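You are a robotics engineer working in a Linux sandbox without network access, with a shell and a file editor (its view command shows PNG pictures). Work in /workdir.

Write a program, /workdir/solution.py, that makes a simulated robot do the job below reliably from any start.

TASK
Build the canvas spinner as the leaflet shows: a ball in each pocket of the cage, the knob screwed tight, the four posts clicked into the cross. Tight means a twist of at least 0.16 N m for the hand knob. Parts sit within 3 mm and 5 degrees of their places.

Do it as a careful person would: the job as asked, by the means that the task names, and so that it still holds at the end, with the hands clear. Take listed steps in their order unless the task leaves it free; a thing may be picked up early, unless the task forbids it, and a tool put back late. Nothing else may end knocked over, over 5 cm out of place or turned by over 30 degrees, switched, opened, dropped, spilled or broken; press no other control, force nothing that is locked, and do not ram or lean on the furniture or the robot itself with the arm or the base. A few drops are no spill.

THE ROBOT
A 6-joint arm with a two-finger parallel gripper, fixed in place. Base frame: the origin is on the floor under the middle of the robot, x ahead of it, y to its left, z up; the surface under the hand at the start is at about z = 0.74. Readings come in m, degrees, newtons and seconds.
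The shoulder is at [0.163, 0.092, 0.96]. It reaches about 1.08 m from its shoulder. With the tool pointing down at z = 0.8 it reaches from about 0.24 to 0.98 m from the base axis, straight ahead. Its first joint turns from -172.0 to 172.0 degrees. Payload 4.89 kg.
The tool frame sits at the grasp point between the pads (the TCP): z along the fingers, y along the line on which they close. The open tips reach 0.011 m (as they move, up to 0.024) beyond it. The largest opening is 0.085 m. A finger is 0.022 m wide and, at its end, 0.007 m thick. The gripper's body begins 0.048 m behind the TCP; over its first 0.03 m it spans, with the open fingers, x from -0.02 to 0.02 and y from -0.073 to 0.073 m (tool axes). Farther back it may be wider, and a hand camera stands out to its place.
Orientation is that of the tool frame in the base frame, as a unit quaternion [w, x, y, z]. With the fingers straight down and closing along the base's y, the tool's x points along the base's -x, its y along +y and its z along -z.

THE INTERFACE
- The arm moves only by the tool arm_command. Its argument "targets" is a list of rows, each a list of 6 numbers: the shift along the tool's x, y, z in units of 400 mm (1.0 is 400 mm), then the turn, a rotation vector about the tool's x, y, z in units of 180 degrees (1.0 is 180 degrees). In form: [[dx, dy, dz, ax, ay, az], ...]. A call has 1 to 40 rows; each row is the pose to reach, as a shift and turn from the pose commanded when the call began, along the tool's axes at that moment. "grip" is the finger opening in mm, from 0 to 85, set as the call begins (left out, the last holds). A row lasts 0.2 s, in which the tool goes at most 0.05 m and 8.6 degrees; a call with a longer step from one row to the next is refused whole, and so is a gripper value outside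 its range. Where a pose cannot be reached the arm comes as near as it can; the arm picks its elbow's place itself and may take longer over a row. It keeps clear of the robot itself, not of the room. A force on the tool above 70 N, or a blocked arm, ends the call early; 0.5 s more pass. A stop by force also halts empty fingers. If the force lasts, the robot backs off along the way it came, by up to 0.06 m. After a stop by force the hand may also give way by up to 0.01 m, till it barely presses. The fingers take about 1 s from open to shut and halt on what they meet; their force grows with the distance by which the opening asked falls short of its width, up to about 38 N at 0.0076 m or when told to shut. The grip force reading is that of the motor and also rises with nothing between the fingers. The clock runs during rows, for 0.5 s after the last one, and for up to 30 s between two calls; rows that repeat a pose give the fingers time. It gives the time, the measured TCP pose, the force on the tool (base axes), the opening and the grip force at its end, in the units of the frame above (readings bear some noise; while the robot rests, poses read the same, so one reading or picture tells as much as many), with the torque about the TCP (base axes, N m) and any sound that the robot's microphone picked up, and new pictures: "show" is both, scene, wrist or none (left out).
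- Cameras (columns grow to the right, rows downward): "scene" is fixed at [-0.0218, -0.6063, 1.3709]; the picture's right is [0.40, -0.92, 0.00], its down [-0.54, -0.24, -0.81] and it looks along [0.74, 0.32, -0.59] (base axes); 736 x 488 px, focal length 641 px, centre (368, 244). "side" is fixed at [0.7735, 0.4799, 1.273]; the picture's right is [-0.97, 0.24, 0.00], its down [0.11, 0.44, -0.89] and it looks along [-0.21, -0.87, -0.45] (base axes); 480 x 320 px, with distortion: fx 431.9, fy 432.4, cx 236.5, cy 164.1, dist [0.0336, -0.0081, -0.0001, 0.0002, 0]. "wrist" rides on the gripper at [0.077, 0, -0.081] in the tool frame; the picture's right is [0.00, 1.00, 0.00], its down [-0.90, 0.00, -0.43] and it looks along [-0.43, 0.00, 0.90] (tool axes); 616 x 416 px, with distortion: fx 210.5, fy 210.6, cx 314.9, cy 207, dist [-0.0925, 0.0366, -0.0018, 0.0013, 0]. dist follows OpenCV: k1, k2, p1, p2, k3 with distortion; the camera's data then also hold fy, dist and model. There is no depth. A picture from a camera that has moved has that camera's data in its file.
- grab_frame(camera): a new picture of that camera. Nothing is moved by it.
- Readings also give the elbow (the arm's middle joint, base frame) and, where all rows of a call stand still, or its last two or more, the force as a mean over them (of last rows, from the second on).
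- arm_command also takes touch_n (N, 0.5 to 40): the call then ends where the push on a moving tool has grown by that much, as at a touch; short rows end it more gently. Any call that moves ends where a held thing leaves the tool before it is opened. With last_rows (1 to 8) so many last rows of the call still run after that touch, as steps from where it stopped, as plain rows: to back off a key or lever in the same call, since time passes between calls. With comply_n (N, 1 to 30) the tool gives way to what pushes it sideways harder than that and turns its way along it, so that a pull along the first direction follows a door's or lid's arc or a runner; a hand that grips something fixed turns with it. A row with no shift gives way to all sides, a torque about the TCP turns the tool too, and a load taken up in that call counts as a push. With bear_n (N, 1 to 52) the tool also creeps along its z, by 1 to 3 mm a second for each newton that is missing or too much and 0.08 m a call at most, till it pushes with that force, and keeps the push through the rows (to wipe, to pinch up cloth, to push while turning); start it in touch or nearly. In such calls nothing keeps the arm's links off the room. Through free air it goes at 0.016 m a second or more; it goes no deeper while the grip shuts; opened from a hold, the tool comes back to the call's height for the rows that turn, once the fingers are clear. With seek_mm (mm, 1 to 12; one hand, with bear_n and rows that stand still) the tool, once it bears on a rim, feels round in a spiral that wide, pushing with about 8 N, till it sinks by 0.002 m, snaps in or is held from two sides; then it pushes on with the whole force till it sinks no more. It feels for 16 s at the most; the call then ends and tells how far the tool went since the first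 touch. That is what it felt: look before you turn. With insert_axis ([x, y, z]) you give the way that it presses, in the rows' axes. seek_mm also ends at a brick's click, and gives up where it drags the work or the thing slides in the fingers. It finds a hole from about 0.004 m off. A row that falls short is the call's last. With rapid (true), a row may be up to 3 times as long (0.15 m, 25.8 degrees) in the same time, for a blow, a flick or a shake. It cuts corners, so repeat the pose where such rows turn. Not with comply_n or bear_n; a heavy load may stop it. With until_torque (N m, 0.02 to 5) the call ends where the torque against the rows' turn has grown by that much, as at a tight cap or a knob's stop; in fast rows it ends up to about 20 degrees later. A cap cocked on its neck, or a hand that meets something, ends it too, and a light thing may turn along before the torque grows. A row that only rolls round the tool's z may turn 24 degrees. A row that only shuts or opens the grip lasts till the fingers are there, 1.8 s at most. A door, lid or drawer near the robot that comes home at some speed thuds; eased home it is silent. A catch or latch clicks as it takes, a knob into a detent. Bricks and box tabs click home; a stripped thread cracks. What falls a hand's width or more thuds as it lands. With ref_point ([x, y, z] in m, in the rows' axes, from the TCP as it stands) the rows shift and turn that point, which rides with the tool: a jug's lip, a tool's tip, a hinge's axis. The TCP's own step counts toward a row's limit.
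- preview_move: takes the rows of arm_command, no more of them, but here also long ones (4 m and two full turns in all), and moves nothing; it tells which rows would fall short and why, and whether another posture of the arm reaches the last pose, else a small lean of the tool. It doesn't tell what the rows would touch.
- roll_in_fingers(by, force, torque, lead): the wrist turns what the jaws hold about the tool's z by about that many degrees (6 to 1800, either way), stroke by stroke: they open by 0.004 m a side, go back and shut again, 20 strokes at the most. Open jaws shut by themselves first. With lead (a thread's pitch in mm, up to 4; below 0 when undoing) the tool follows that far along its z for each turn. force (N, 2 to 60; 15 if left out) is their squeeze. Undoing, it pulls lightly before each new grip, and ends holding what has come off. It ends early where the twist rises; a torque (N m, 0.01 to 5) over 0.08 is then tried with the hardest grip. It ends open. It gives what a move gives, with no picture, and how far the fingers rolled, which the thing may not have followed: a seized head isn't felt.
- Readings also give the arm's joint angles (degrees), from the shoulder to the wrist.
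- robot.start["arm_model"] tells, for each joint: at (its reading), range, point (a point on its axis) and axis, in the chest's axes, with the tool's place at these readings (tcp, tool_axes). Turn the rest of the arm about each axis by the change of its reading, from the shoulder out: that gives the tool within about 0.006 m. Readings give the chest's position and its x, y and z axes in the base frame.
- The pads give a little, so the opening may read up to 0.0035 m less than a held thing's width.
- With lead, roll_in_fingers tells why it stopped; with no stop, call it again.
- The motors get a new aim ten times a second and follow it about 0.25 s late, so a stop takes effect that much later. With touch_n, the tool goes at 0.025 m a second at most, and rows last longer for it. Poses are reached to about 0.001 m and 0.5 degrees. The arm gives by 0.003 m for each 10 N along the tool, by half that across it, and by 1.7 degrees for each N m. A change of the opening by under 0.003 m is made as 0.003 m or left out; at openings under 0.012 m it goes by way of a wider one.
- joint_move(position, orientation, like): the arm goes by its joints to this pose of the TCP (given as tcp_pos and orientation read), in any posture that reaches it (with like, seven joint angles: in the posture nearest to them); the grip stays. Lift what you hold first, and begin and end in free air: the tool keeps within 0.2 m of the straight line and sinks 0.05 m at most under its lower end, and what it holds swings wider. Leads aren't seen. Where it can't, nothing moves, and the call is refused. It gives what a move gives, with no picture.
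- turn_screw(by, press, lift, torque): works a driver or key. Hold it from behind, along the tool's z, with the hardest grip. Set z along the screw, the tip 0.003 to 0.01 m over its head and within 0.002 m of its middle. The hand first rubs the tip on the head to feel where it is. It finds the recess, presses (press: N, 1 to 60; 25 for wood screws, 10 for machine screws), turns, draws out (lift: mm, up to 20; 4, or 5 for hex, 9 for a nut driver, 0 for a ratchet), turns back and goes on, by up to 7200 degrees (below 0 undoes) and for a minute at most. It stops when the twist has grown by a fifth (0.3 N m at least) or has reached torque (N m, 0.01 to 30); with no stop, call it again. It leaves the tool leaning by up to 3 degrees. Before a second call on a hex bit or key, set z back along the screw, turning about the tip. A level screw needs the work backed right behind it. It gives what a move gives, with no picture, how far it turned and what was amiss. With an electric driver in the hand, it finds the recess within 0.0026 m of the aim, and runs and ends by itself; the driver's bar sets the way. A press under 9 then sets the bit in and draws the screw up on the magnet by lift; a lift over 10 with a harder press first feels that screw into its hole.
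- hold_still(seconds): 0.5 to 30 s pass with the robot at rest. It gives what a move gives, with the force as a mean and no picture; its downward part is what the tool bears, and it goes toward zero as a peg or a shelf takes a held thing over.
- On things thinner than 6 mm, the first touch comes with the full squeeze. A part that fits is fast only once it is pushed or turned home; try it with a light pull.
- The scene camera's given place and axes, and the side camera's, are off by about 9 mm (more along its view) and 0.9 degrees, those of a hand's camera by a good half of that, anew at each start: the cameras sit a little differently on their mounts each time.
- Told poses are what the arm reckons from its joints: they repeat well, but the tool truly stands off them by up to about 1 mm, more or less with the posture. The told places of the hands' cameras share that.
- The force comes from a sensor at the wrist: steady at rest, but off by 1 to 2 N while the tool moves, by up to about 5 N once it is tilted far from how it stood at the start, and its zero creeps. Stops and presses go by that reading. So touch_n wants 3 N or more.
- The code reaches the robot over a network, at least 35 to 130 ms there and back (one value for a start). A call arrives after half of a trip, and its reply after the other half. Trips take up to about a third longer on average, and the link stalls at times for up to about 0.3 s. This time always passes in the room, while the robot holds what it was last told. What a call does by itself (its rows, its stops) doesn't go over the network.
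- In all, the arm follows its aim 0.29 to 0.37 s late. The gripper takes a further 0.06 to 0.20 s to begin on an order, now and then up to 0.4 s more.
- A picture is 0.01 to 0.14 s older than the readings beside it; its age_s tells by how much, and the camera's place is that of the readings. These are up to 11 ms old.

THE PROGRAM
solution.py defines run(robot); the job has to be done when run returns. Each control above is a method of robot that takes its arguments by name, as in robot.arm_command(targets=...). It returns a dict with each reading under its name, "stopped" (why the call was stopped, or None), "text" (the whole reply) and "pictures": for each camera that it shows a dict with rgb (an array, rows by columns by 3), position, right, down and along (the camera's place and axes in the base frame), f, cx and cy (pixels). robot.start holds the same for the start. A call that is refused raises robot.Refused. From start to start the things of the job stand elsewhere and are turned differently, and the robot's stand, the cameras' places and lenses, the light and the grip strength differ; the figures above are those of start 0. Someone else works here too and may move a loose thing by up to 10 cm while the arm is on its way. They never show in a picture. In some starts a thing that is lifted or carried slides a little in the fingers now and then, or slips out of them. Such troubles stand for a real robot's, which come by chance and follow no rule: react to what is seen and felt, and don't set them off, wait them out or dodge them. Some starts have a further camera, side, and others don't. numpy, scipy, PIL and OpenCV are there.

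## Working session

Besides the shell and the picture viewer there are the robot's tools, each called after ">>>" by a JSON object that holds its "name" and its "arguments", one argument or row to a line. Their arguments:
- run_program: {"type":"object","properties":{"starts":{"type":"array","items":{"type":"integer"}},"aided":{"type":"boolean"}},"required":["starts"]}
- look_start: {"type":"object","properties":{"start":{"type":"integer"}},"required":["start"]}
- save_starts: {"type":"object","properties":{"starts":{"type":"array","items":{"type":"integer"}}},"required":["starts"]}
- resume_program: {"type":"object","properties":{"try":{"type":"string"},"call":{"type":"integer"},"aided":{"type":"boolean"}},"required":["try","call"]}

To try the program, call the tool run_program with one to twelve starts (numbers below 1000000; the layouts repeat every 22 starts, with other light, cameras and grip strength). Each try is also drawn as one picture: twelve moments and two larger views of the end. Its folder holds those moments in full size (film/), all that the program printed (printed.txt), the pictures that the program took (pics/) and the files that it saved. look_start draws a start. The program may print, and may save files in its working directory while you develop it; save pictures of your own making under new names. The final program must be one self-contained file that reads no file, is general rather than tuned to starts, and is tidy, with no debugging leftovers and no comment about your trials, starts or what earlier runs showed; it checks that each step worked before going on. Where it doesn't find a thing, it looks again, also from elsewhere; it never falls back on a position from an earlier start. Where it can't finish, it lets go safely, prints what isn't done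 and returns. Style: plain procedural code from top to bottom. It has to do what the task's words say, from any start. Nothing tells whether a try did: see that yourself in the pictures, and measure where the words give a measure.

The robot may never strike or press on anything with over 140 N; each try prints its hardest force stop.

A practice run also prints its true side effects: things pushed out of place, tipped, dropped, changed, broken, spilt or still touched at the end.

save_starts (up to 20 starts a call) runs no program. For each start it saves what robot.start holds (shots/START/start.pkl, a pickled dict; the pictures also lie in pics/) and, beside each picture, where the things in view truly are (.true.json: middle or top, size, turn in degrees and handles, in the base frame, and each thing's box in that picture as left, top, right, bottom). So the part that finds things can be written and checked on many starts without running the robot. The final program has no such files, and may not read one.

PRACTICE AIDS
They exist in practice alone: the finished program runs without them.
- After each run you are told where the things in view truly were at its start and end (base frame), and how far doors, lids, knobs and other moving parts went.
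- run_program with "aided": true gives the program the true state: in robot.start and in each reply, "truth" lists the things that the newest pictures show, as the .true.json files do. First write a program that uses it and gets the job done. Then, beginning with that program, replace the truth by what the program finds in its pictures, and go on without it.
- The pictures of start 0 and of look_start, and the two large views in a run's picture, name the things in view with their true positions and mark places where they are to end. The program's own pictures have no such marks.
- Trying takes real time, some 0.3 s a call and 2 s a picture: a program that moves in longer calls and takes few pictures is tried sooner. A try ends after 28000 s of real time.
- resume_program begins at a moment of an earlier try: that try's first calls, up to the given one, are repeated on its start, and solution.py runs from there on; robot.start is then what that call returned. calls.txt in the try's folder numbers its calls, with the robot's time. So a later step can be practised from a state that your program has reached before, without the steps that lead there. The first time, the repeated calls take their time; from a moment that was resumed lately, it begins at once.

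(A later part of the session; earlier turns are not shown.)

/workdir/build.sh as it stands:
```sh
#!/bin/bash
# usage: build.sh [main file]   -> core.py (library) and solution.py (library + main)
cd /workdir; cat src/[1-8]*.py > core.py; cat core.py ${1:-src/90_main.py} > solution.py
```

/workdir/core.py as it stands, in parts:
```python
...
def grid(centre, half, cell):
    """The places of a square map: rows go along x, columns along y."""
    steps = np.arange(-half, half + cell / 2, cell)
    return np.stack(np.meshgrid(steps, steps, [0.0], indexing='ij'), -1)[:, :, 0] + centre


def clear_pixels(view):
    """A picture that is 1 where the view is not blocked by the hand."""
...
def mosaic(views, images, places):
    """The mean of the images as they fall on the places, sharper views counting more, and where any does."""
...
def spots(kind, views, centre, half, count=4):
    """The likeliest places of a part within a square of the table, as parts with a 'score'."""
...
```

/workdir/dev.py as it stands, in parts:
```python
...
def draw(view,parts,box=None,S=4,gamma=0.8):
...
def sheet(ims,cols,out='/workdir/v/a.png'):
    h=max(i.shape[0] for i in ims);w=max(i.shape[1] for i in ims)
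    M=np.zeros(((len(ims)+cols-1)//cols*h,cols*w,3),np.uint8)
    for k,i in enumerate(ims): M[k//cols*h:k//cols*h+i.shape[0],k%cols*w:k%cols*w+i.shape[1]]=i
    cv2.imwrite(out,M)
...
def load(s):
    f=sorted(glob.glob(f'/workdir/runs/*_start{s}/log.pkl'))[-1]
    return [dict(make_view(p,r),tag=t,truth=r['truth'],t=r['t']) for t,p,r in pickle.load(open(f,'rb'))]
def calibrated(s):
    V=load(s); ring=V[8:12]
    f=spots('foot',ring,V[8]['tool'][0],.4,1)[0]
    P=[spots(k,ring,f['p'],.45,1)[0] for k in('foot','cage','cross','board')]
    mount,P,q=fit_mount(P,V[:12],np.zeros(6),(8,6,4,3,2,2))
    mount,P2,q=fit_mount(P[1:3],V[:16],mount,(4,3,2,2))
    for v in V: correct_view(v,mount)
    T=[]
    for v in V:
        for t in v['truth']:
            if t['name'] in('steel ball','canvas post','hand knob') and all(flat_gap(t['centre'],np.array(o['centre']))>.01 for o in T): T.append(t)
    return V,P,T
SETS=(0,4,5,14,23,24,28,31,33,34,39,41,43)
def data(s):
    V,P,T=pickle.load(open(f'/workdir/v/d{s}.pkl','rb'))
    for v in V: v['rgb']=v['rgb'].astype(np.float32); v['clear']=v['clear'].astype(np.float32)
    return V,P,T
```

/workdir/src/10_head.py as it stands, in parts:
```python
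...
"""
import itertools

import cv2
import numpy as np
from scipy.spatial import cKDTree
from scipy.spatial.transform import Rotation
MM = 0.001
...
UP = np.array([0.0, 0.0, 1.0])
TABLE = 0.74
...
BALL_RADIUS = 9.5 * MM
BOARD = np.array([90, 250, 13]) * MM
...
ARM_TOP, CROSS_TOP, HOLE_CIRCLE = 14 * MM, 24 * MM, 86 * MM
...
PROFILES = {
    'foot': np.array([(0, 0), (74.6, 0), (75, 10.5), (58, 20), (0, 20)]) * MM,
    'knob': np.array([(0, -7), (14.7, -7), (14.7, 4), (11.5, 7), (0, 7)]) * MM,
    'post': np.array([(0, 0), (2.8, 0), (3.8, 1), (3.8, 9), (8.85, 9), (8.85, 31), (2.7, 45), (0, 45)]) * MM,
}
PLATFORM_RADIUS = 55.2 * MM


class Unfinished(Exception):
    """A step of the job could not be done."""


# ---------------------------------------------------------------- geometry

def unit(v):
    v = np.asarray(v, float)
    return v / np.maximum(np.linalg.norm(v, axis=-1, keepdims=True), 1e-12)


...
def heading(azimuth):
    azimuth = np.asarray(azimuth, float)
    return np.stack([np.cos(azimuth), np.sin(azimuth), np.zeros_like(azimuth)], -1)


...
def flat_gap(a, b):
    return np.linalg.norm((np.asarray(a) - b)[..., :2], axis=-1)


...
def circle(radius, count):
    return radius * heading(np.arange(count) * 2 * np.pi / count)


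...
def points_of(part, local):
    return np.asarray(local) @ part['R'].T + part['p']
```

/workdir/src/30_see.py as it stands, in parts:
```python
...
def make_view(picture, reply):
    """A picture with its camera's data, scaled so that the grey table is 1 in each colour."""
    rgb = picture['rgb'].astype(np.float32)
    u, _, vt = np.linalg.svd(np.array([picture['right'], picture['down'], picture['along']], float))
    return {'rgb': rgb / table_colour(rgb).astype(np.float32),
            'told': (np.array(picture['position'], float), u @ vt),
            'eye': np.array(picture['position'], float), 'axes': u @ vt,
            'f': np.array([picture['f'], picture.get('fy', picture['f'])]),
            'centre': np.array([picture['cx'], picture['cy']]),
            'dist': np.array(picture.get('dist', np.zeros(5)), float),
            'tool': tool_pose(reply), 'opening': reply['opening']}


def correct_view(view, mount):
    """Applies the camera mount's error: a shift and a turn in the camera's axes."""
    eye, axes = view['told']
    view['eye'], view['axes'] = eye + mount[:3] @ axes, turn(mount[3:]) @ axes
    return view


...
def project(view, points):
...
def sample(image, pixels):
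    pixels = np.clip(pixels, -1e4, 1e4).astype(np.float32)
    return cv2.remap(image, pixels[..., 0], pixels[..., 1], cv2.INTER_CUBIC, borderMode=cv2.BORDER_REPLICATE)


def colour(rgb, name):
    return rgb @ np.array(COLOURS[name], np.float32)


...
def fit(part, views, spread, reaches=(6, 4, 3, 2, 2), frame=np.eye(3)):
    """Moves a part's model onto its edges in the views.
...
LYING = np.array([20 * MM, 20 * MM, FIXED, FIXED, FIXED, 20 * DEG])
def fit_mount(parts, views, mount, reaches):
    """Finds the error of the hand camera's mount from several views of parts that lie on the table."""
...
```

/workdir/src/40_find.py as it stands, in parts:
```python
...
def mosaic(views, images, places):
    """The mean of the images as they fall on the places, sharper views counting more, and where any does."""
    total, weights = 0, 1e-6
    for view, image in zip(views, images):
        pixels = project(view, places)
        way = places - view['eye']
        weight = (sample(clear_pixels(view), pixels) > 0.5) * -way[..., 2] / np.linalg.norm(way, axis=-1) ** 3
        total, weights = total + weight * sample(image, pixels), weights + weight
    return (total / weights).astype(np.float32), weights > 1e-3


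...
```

```bash
cd /workdir && sed -i "s/'centre': np.array(\[picture\['cx'\], picture\['cy'\]\]),/'centre': np.array([picture['cx'], picture['cy']]) - 0.5,/" src/30_see.py && ./build.sh && python3 - <<'EOF'
s=open('/workdir/dev.py').read()
a=s.index("    V=load(s); ring=V[8:12]"); b=s.index("    for v in V: correct_view(v,mount)")
s=s[:a]+"""    V=load(s); H=V[:8]
    P=[spots(k,H,V[0]['tool'][0],.5,1)[0] for k in('cage','cross','board')]
    m,P,q=fit_mount(P,H,np.zeros(6),(10,8,6,4,3,2))
    P=spots('foot',H,V[0]['tool'][0],.35,1)+P
    m1,_,q=fit_mount(P[1:],V[:12],m,(4,3,2,2)); m3,_,q=fit_mount(P[1:3],V[:12],m,(4,3,2,2))
    mount,P2,q=fit_mount(P[1:3],V[:16],m,(4,3,2,2)); print(s,((m1-mount)*1000).round(1),((m3-mount)*1000).round(1))
    P=[fit(p,V[8:12],LYING) for p in P]
"""+s[b:]
open('/workdir/dev.py','w').write(s)
EOF
cat > t3.py <<'EOF'
from dev import *
for s in SETS:
    V,P,T=calibrated(s)
    for v in V: clear_pixels(v); v['rgb']=v['rgb'].astype(np.float16); v['clear']=v['clear'].astype(np.float16)
    pickle.dump((V,P,T),open(f'/workdir/v/d{s}.pkl','wb'))
EOF
python3 t3.py
```

```text
0 [-0.1  0.1  0.2 -0.2 -0.1  0.1] [-0.   0.3 -0.1 -0.4 -0.2  0.4]
4 [ 0.1 -0.1  0.4  0.1  0.2 -0.2] [ 0.   0.1  0.5 -0.5  0.2 -0.6]
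5 [-0.4 -0.1  0.1  0.2 -1.1  1.1] [-0.5 -0.1 -0.3  0.4 -1.6  1.9]
14 [ 0.4 -0.   0.2  0.   0.7  0.3] [ 0.3  0.1 -0.5  0.1  0.5  0.5]
23 [ 1.  -0.1  0.1  0.4  1.9 -0.4] [ 1.5 -0.1  0.1  0.2  2.9 -0.5]
24 [ 0.2 -0.2 -0.   0.3  0.7 -0.7] [ 0.4  0.  -0.2 -0.   0.8 -0.5]
28 [ 0.  -0.4  0.4  0.5 -1.   3.5] [ 0.1  0.   0.1  0.1 -0.9  3. ]
31 [ 0.4  0.2  0.2 -0.3  0.7  0.3] [ 0.5  0.5  0.1 -0.8  0.9  0.5]
33 [ 0.2 -0.2  0.3  0.2  0.9 -1.9] [ 0.2 -0.  -0.   0.1  0.9 -1.3]
34 [ 0.4 -0.2  0.5  0.3  0.9 -1.3] [ 0.5  0.1  0.2 -0.1  1.1 -0.9]
39 [-0.5 -0.2  0.   0.4 -1.1  0.2] [-0.6 -0.1 -0.2  0.3 -1.2  0.1]
41 [ 0.7  0.1  0.7 -0.4  1.3  0.5] [ 0.3  0.5  0.2 -0.9  0.3  1. ]
43 [-0.2  0.1  0.3 -0.4 -0.5  0.3] [ 0.2  0.4  0.1 -0.7  0.4  0.4]
```

```bash
cd /workdir && cat > t2.py <<'EOF'
from dev import *
def speckle(rgb):
    pale=np.maximum(rgb.min(-1),0.6)
    gx,gy=cv2.Sobel(pale,cv2.CV_32F,1,0)/4,cv2.Sobel(pale,cv2.CV_32F,0,1)/4
    a,b,c=(cv2.GaussianBlur(m,(0,0),1.5) for m in(gx*gx,gx*gy,gy*gy))
    e=np.sqrt(np.maximum((a+c)/2-np.hypot((a-c)/2,b),0))
    tint=cv2.GaussianBlur(np.ptp(rgb,axis=-1),(0,0),1.5); lum=cv2.GaussianBlur(rgb.min(-1),(0,0),1.5)
    return e*np.clip((0.3-tint)/0.15,0,1)*np.clip((lum-0.5)/0.2,0,1)
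ims=[]
for s,k in ((0,8),(14,10),(34,9),(34,17),(28,20),(43,22)):
    V,P,T=data(s); v=V[k]
    ims.append(draw(v,[],S=1)[:300]); ims.append(np.repeat(np.clip(speckle(v['rgb'])*255/.2,0,255).astype(np.uint8)[:300,:,None],3,2))
sheet([ims[i] for i in (0,2,4,1,3,5,6,8,10,7,9,11)],3)
EOF
python3 t2.py
```

```text
(no output)
```

View /workdir/v/a.png

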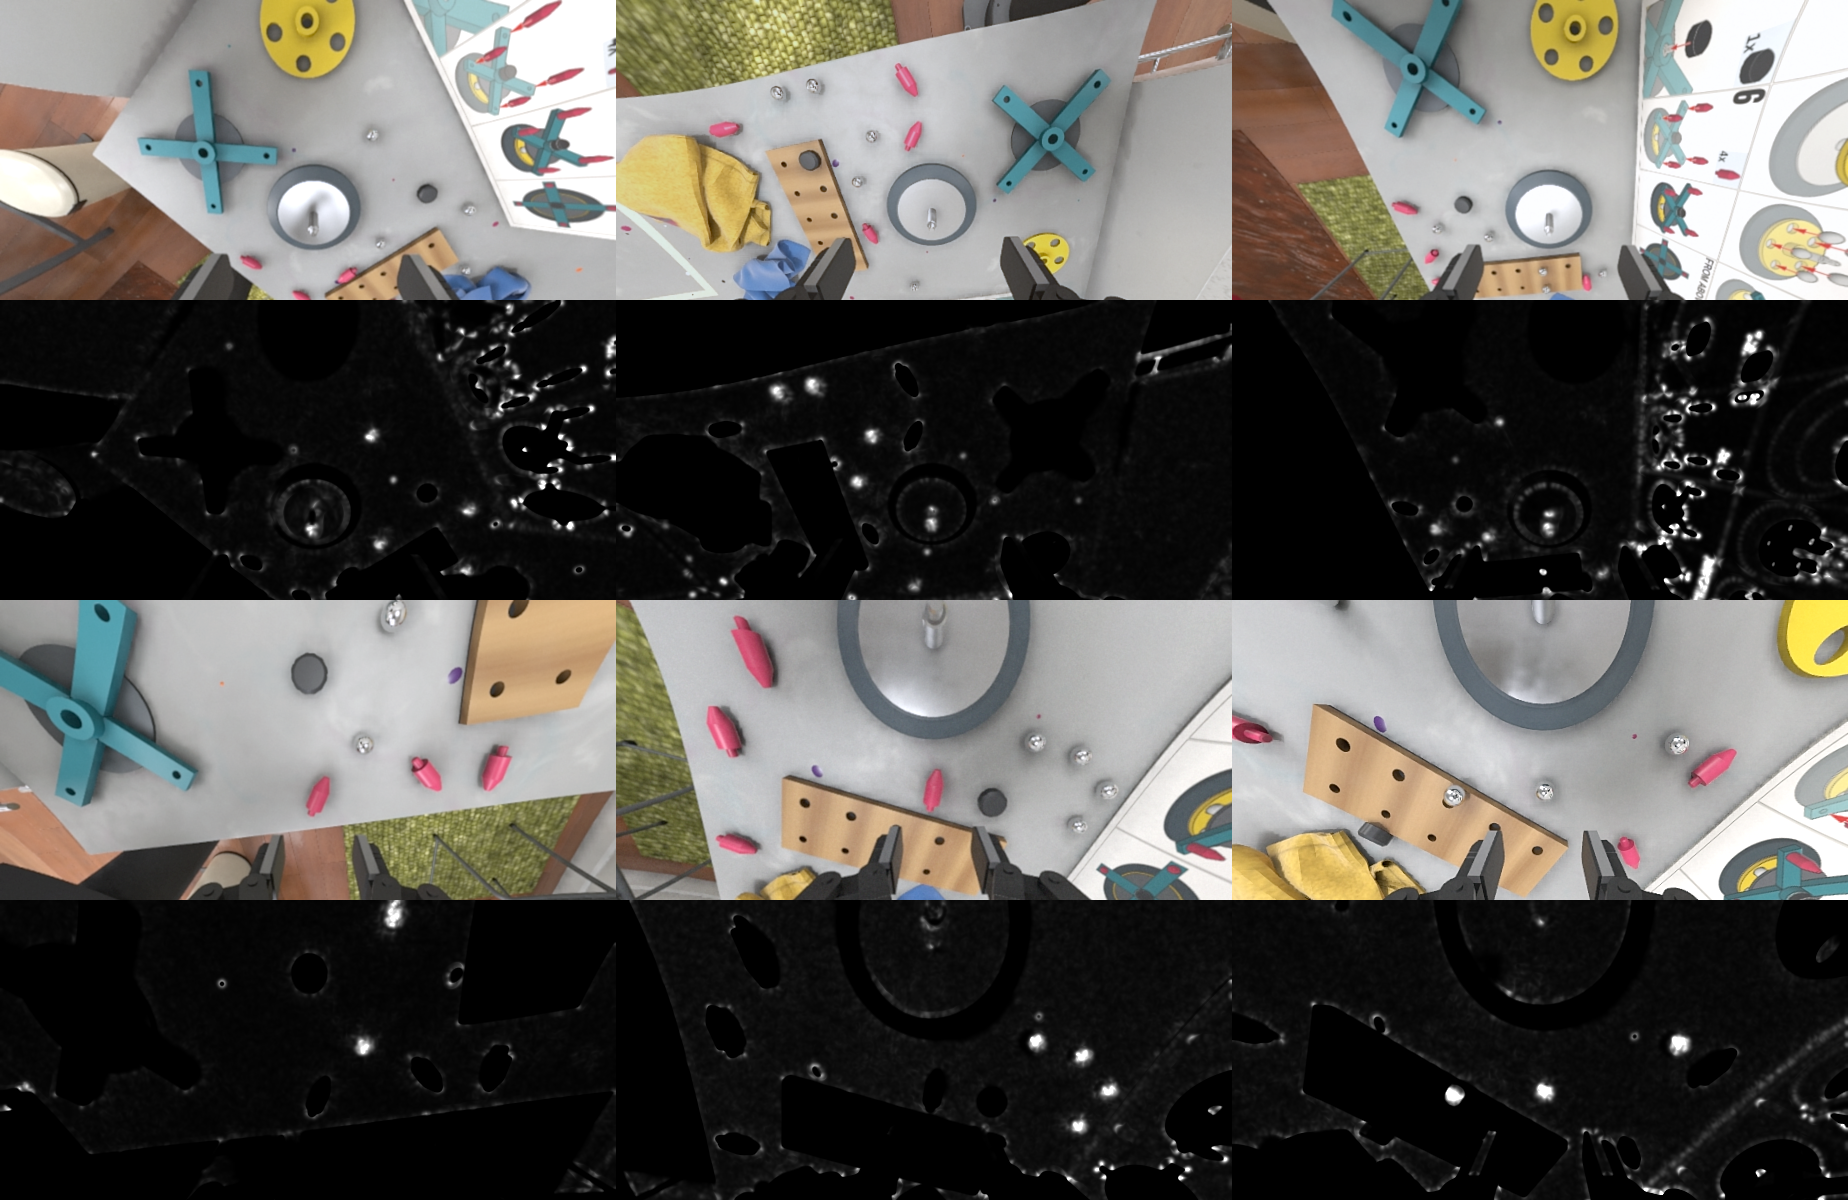

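```bash
cd /workdir && cat > src/45_relief.py <<'EOF'

# ---------------------------------------------------------------- the map of the table

MAP_CELL, MAP_HALF = 2 * MM, 0.7


def stereo_points(a, b):
    """Points of the surfaces that two views from side by side both show."""
    right = unit(b['eye'] - a['eye'])
    down = unit(np.cross(a['axes'][2], right))
    axes, f, base = np.array([right, down, np.cross(right, down)]), 190.0, np.linalg.norm(b['eye'] - a['eye'])
    columns, rows = np.meshgrid(np.arange(-400, 320), np.arange(-220, 200))
    ways = np.stack([columns / f, rows / f, np.ones(rows.shape)], -1) @ axes
    images, clear = [], []
    for view in a, b:
        pixels = project(view, view['eye'] + ways)
        images.append(np.clip(sample(view['rgb'], pixels) * 160, 0, 255).astype(np.uint8))
        clear.append(sample(clear_pixels(view), pixels) > 0.5)
    matcher = cv2.StereoSGBM_create(0, 80, 5, P1=600, P2=2400, disp12MaxDiff=1, uniquenessRatio=15,
                                    speckleWindowSize=60, speckleRange=1)
    shift = matcher.compute(*images) / 16.0
    smooth = cv2.GaussianBlur(images[0].astype(np.float32), (0, 0), 1.0)
    marked = np.abs(cv2.Sobel(smooth, cv2.CV_32F, 1, 0)).max(-1) > 20
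    other = clear[1][rows + 220, np.clip(columns + 400 - shift.astype(int), 0, 719)]
    keep = clear[0] & other & marked & (shift > 8)
    return a['eye'] + ways[keep] * (f * base / shift[keep])[:, None]


def disc(radius):
    size = 2 * int(round(radius / MAP_CELL)) + 1
    return cv2.getStructuringElement(cv2.MORPH_ELLIPSE, (size, size))


def cells(chart, points):
    """The map's row and column under each point."""
    index = np.round((points[..., :2] - chart['centre'][:2] + MAP_HALF) / MAP_CELL).astype(int)
    return tuple(np.moveaxis(np.clip(index, 0, int(round(2 * MAP_HALF / MAP_CELL))), -1, 0))


def rim_profile(profile):
    """Closely spaced points on the surface of a turned part."""
    rings = [ring for a, b in zip(profile, profile[1:])
             for ring in np.linspace(a, b, int(np.linalg.norm(b - a) / MM) + 2)]
    return np.vstack([circle(radius, int(2 * np.pi * radius / MM) + 1) + z * UP for radius, z in rings])


def slab(length, width, z):
    x, y = (np.linspace(-size / 2, size / 2, int(size / MM) + 1) for size in (length, width))
    return np.stack(np.meshgrid(x, y, [z]), -1).reshape(-1, 3)


@functools.lru_cache(None)
def surface(kind):
    """Points on a part, in its own frame; all that a look from above would show of it."""
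    if kind == 'board':
        return slab(*BOARD)
    points = rim_profile(SOLIDS[kind])
    if kind == 'cross':
        points = np.vstack([points, slab(0.2, 24 * MM, ARM_TOP), slab(24 * MM, 0.2, ARM_TOP)])
    return points


def relief(chart, parts, fixed=True):
    """How high things stand over the table, at each place of the map."""
    heights = chart['fixed'].copy() if fixed else np.zeros_like(chart['fixed'])
    for part in parts:
        points = points_of(part, surface(part['kind']))
        np.maximum.at(heights, cells(chart, points), points[:, 2] - TABLE)
    return heights


def make_chart(pairs, views, foot, parts):
    """Maps the table's top, and the heights of what stands on and around it besides the given parts."""
    chart = {'centre': foot['p'].copy()}
    places = grid(chart['centre'], MAP_HALF, MAP_CELL)
    chart['fixed'] = np.zeros(places.shape[:2], np.float32)
    known = cv2.dilate((relief(chart, parts) > 0).astype(np.uint8), disc(12 * MM)) > 0

    points = np.vstack([stereo_points(*pair) for pair in pairs])
    points = points[(np.abs(points[:, 2] - TABLE - 0.185) < 0.15) & (flat_gap(points, foot['p']) > 0.12)]
    points = points[~known[cells(chart, points)]]
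    points = points[cKDTree(points).query(points, k=16)[0][:, -1] < 12 * MM]
    tall = points[points[:, 2] > TABLE + 0.08]
    outward = unit((tall - foot['p']) * [1, 1, 0])
    behind = [tall + step * (outward + UP * (step > 0.02)) for step in np.arange(0, 0.3, 4 * MM)]
    points = np.vstack([points] + behind)
    np.maximum.at(chart['fixed'], cells(chart, points), np.minimum(points[:, 2] - TABLE, 0.3))
    chart['fixed'] = cv2.morphologyEx(cv2.dilate(chart['fixed'], disc(4 * MM)), cv2.MORPH_CLOSE, disc(0.02))

    cloth = [(np.maximum(colour(v['rgb'], 'yellow') - colour(v['rgb'], 'red').clip(0) * 2, colour(v['rgb'], 'blue') * 1.3) > 0.4 * v['rgb'].max(-1)).astype(np.float32) for v in views]
    grey = [((np.ptp(v['rgb'], axis=-1) < 0.15) & (v['rgb'].min(-1) > 0.55)).astype(np.float32) for v in views]
    chart['a'],chart['b']=mosaic(views, cloth, places)[0],mosaic(views, grey, places)[0]
    return chart
EOF
python3 - <<'EOF'
s=open('/workdir/src/10_head.py').read()
s=s.replace("import itertools\n","import functools\nimport itertools\n")
s=s.replace("PLATFORM_RADIUS = 55.2 * MM\n","""PLATFORM_RADIUS = 55.2 * MM
SOLIDS = dict(
    PROFILES,
    foot=np.array([(75, 0), (75, 10.5), (58, 20), (55, 22), (6, 22), (6, 76.7), (0, 76.7)]) * MM,
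    cage=np.array([(55, 0), (55, 6), (13, 6), (13, 17), (0, 17)]) * MM,
    cross=np.array([(52, 0), (52, 6), (16, 6), (16, 24), (0, 24)]) * MM,
    ball=BALL_RADIUS * heading(np.linspace(-np.pi / 2, np.pi / 2, 13))[:, :2])
""")
open('/workdir/src/10_head.py','w').write(s)
EOF
./build.sh; cat > t2.py <<'EOF'
from dev import *
import time
ims=[]
for s in (0,14,24,39):
    V,P,T=data(s); t0=time.time()
    ch=make_chart([V[i:i+2] for i in (0,2,4,6)],V[:12],P[0],P); print(time.time()-t0)
    H=relief(ch,P); ims.append(cv2.applyColorMap(np.clip(np.sqrt(H/.3)*255,0,255).astype(np.uint8),cv2.COLORMAP_TURBO))
    ims.append((np.dstack([ch['b'],ch['b'],ch['a']]).clip(0,1)*255).astype(np.uint8))
    ims.append((np.dstack([mosaic(V[:12],[v['rgb'][...,c] for v in V[:12]],grid(ch['centre'],MAP_HALF,MAP_CELL))[0] for c in (2,1,0)]).clip(0,1.5)*170).astype(np.uint8))
ims=[cv2.resize(i,(460,460),interpolation=cv2.INTER_AREA) for i in ims]
sheet(ims[0::3]+ims[1::3]+ims[2::3],4)
EOF
python3 t2.py
```

```text
Traceback (most recent call last):
  File "/workdir/t2.py", line 1, in <module>
    from dev import *
  File "/workdir/dev.py", line 1, in <module>
    from core import *
  File "/workdir/core.py", line 39, in <module>
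    ball=BALL_RADIUS * heading(np.linspace(-np.pi / 2, np.pi / 2, 13))[:, :2])
                       ^^^^^^^
NameError: name 'heading' is not defined
```

View /workdir/v/a.png

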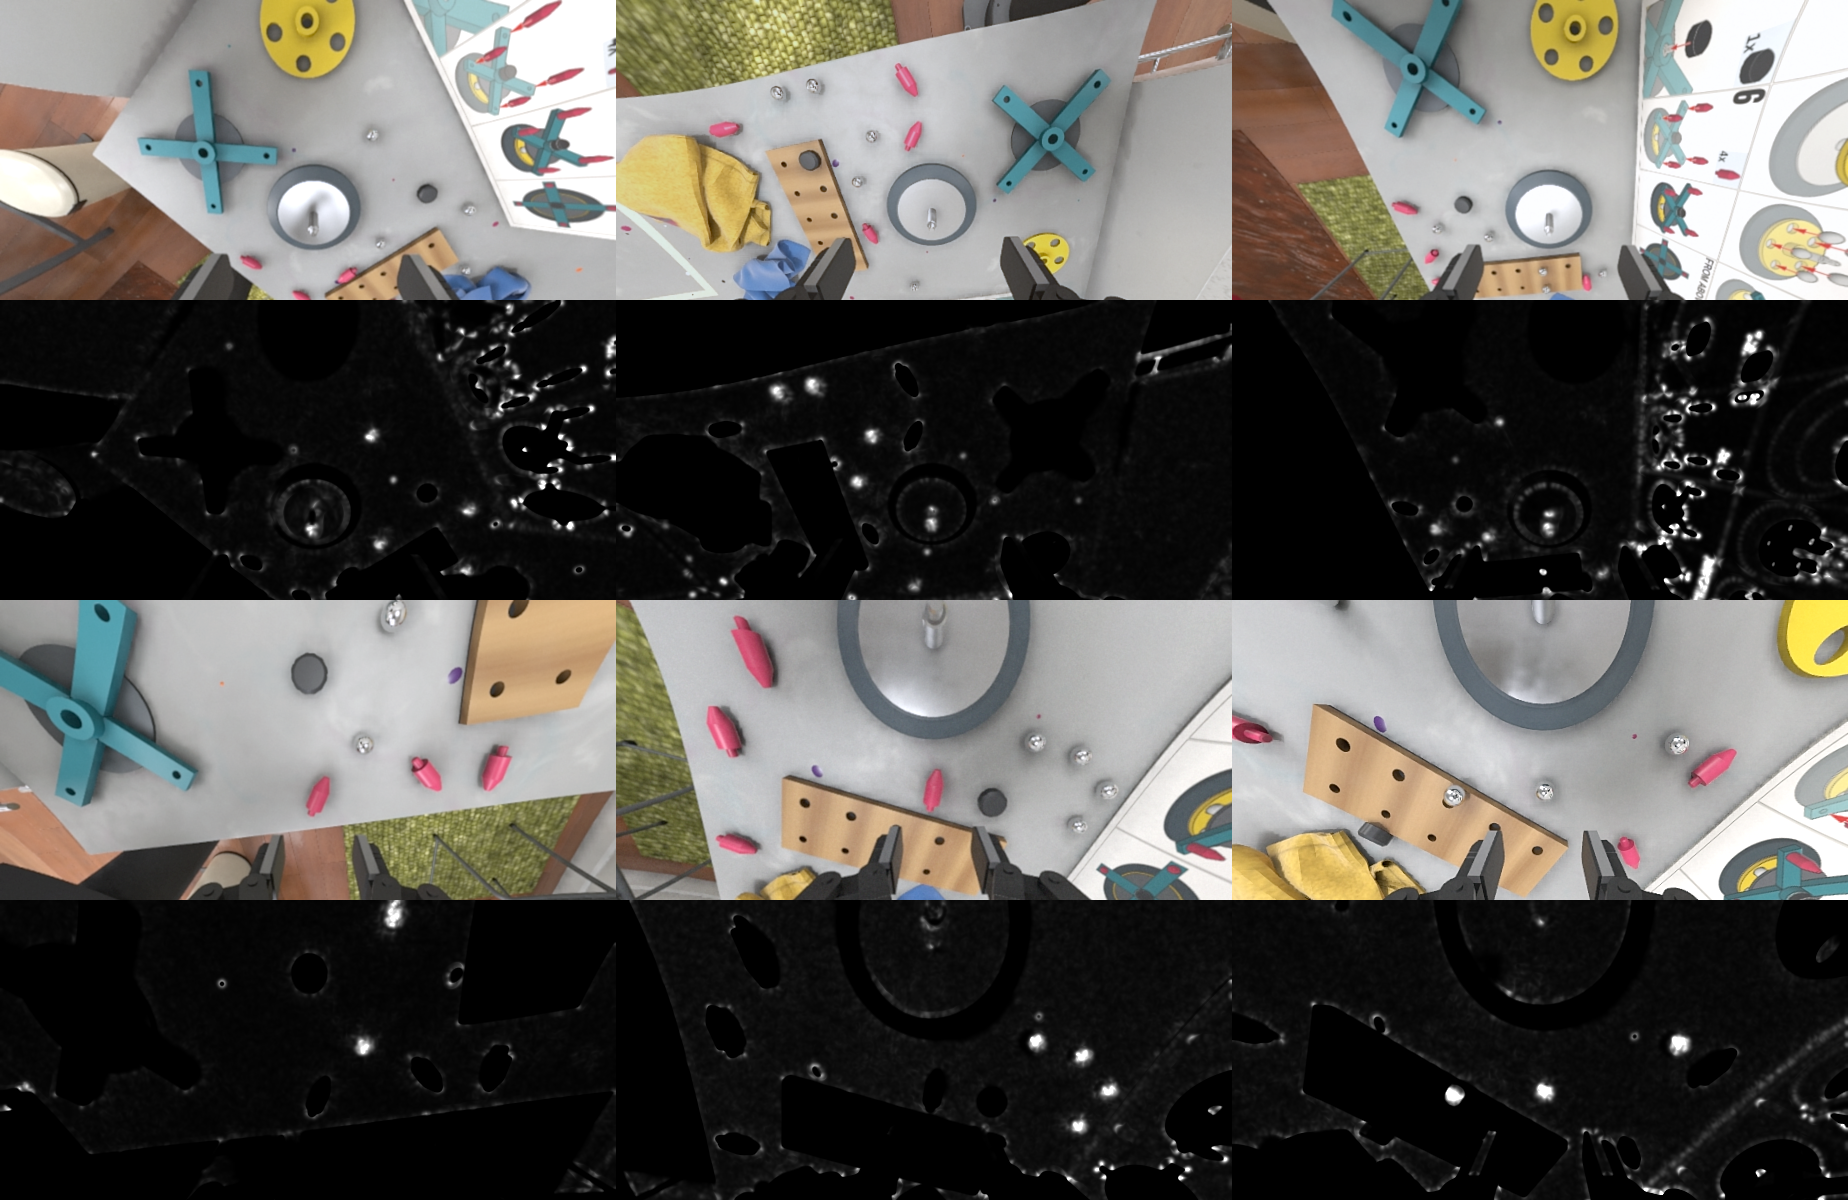

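```bash
cd /workdir && sed -i "s/    ball=BALL_RADIUS \* heading(np.linspace(-np.pi \/ 2, np.pi \/ 2, 13))\[:, :2\])/    ball=BALL_RADIUS * np.array([(np.sin(a), -np.cos(a)) for a in np.linspace(0, np.pi, 13)]))/" src/10_head.py && ./build.sh && python3 t2.py
```

```text
2.283759117126465
2.480246067047119
2.1908352375030518
2.4836041927337646
```

View /workdir/v/a.png

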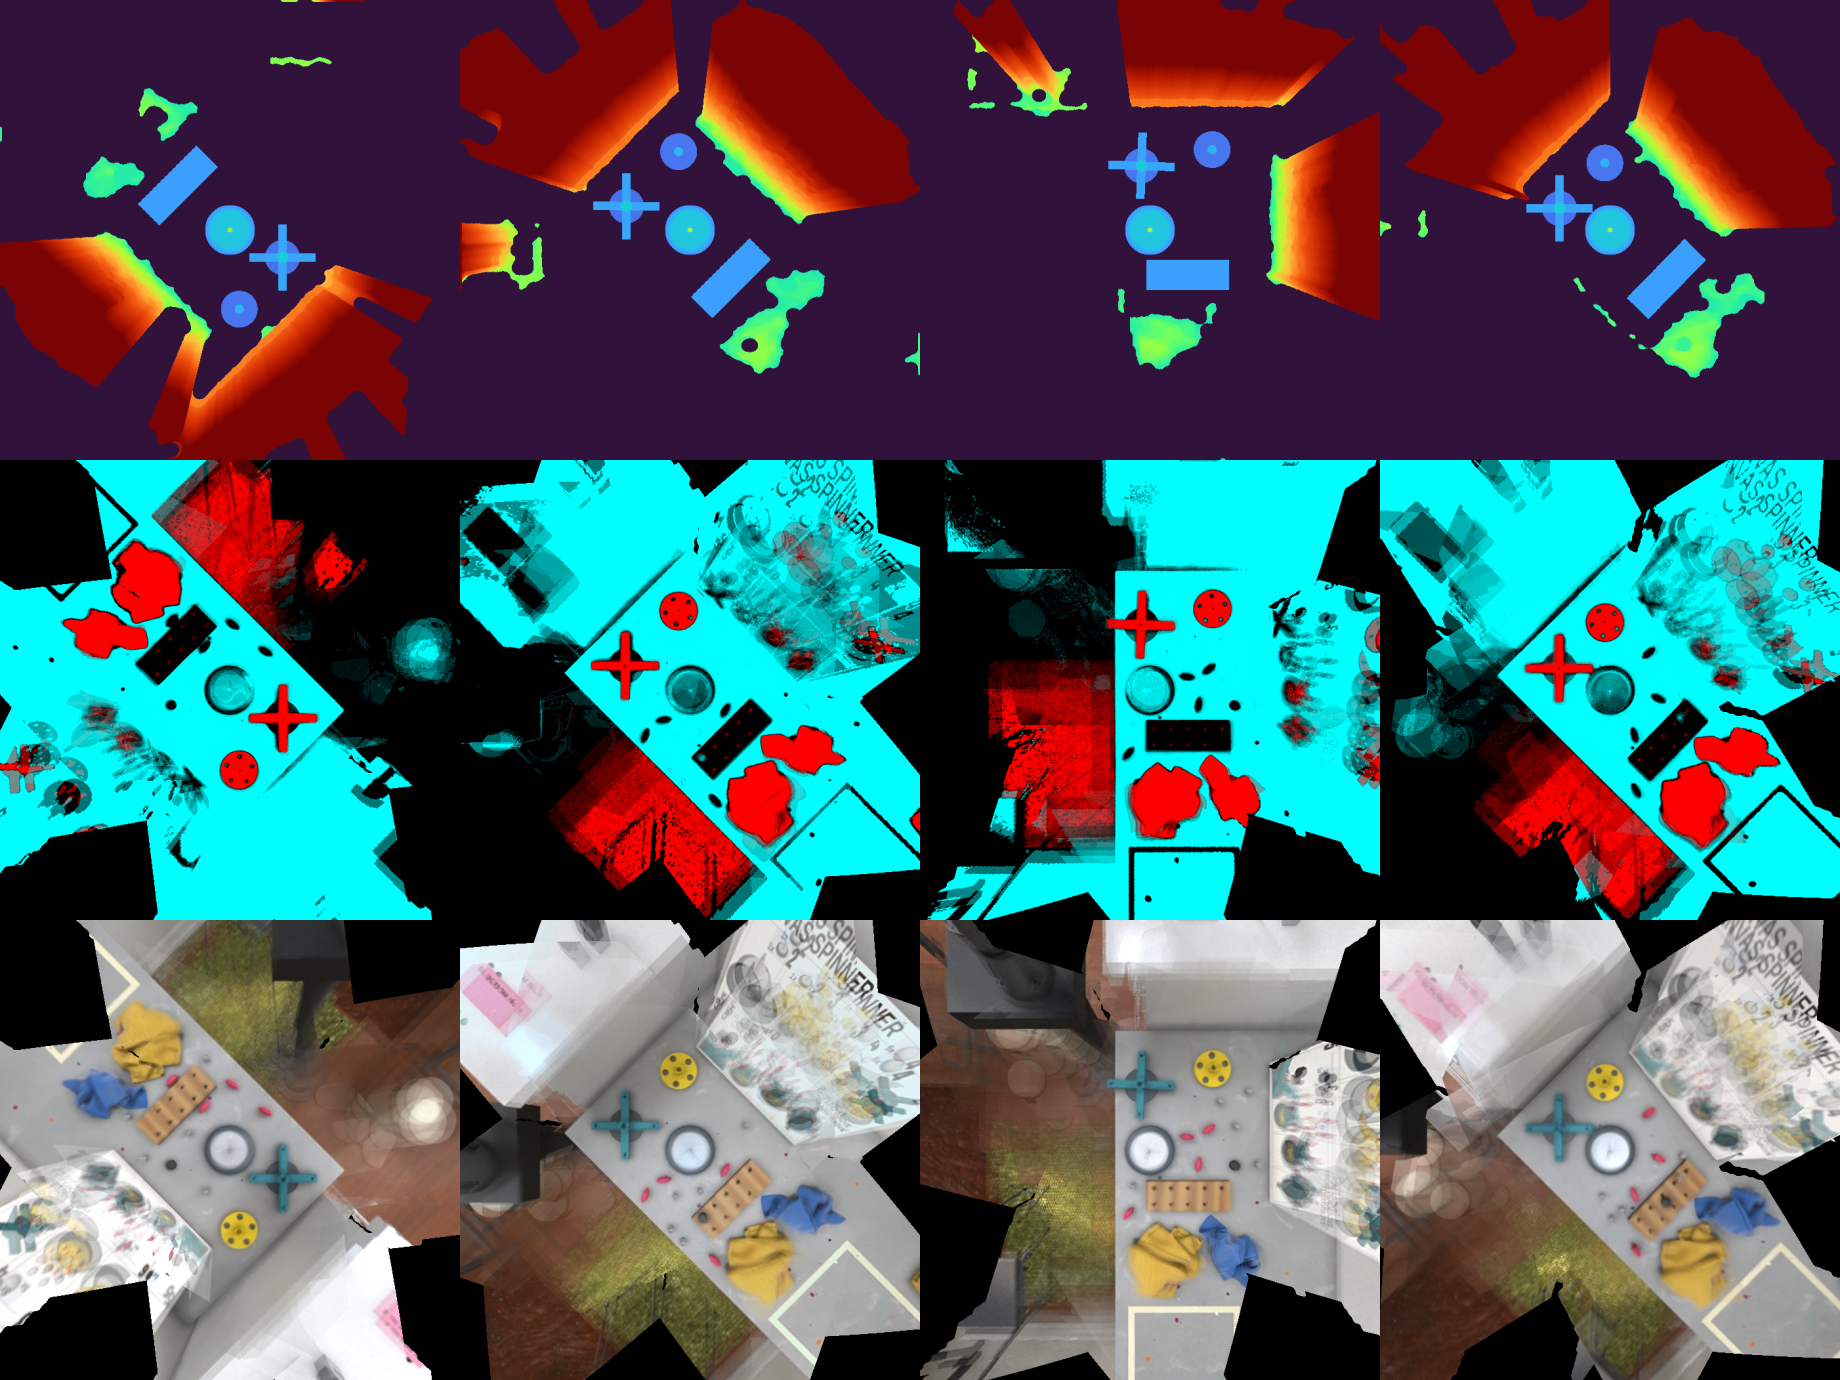

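```bash
cd /workdir && python3 - <<'EOF'
s=open('/workdir/src/45_relief.py').read()
s=s.replace("""    marked = np.abs(cv2.Sobel(smooth, cv2.CV_32F, 1, 0)).max(-1) > 20
""","""    across, upward = (np.abs(cv2.Sobel(smooth, cv2.CV_32F, *order)).max(-1) for order in ((1, 0), (0, 1)))
    marked = (across > 20) & (cv2.blur(across, (5, 5)) > 0.45 * cv2.blur(upward, (5, 5)))
""")
a=s.index("def make_chart")
s=s[:a]+'''def depth_in(mask):
    """How far each place of the map lies inside the mask."""
    return cv2.distanceTransform(mask.astype(np.uint8), cv2.DIST_L2, 5) * MAP_CELL


def tall_things(chart, pairs, known):
    """Heights of the furniture and of all else that is tall; what lies behind it counts as taller still."""
    clouds = [stereo_points(*pair) for pair in pairs]
    source = np.concatenate([np.full(len(cloud), k) for k, cloud in enumerate(clouds)])
    points = np.vstack(clouds)
    keep = (np.abs(points[:, 2] - TABLE - 0.19) < 0.15) & (flat_gap(points, chart['centre']) > 0.12)
    keep &= ~known[cells(chart, points)] & (cKDTree(points).query(points, k=12)[0][:, -1] < 12 * MM)
    points, source = points[keep], source[keep]
    voxels = tuple(((points - points.min(0, initial=TABLE)) / (15 * MM)).astype(int).T)
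    space = np.zeros([v.max(initial=0) + 1 for v in voxels], bool)
    space[voxels] = True
    cluster = ndimage.label(space, np.ones((3, 3, 3)))[0][voxels]
    counts = np.zeros((cluster.max(initial=0) + 1, len(pairs)))
    np.add.at(counts, (cluster, source), 1)
    points = points[(((counts > 5).sum(1) > 1) | (counts.sum(1) > 250))[cluster]]
    tall = points[points[:, 2] > TABLE + 0.08]
    outward = unit((tall - chart['centre']) * [1, 1, 0])
    points = np.vstack([points] + [tall + step * (outward + UP * (step > 0.02)) for step in np.arange(0, 0.3, 4 * MM)])
    heights = np.zeros(known.shape, np.float32)
    np.maximum.at(heights, cells(chart, points), np.minimum(points[:, 2] - TABLE, 0.3))
    return cv2.morphologyEx(cv2.dilate(heights, disc(4 * MM)), cv2.MORPH_CLOSE, disc(0.02))


def make_chart(pairs, views, centre, parts):
    """Maps the table's top, and the heights of what stands on and around it besides the given parts."""
    places = grid(centre, MAP_HALF, MAP_CELL)
    chart = {'centre': centre.copy(), 'fixed': np.zeros(places.shape[:2], np.float32)}
    known = depth_in(relief(chart, parts) == 0) < 10 * MM
    tall = tall_things(chart, pairs, known)
    grey = [(np.ptp(v['rgb'], axis=-1) < 0.15) & (v['rgb'].min(-1) > 0.55) for v in views]
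    cloth = [(np.ptp(v['rgb'], axis=-1) > 0.3 * v['rgb'].max(-1)) & (colour(v['rgb'], 'red') < 0.15) for v in views]
    shares = mosaic(views, [np.dstack(pair).astype(np.float32) for pair in zip(grey, cloth)], places)[0]
    skirt = (depth_in(tall < 0.06) < 0.035) & ~known
    regions = ndimage.label(depth_in((shares[..., 0] > 0.85) & ~skirt) > 5 * MM)[0]
    plain = np.isin(regions, regions[(flat_gap(places, centre) < 0.15) & (regions > 0)])
    chart['table'] = (depth_in(depth_in(~plain) < 0.11) > 0.1) & (tall < 0.06)
    soft = depth_in((shares[..., 1] > 0.6) & chart['table'] & ~known)
    soft *= depth_in(soft < 8 * MM) < 0.02
    chart['fixed'] = np.maximum(np.maximum(tall, np.where(soft > 0, np.minimum(soft + 0.01, 0.045), 0)),
                                np.minimum(0.04, 1.4 * (0.04 - depth_in(tall < 0.06))))
    return chart
'''
open('/workdir/src/45_relief.py','w').write(s)
s=open('/workdir/src/10_head.py').read()
s=s.replace("from scipy.spatial import","from scipy import ndimage\nfrom scipy.spatial import")
open('/workdir/src/10_head.py','w').write(s)
s=open('/workdir/src/40_find.py').read()
s=s.replace("""        total, weights = total + weight * sample(image, pixels), weights + weight
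    return (total / weights).astype(np.float32), weights > 1e-3""","""        total, weights = total + (weight.T * sample(image, pixels).T), weights + weight
    return (total / weights.T).T.astype(np.float32), weights > 1e-3""")
open('/workdir/src/40_find.py','w').write(s)
EOF
./build.sh; cat > t2.py <<'EOF'
from dev import *
import time
ims=[]
for s in SETS:
    V,P,T=data(s); t0=time.time()
    ch=make_chart([V[i:i+2] for i in (0,2,4,6)],V[:12],P[0]['p'],P); pickle.dump(ch,open(f'v/c{s}.pkl','wb'))
    H=relief(ch,P); im=cv2.applyColorMap(np.clip(np.sqrt(H/.3)*255,0,255).astype(np.uint8),cv2.COLORMAP_TURBO)
    im[ch['table']&(H==0)]=128
    for t in T: cv2.circle(im,cells(ch,np.array(t['centre']))[::-1],5,(255,255,255),-1)
    ims.append(cv2.resize(im[75:-75,75:-75],(360,360),interpolation=cv2.INTER_AREA))
print(time.time()-t0)
sheet(ims,5)
EOF
python3 t2.py
```

```text
2.6335244178771973
```

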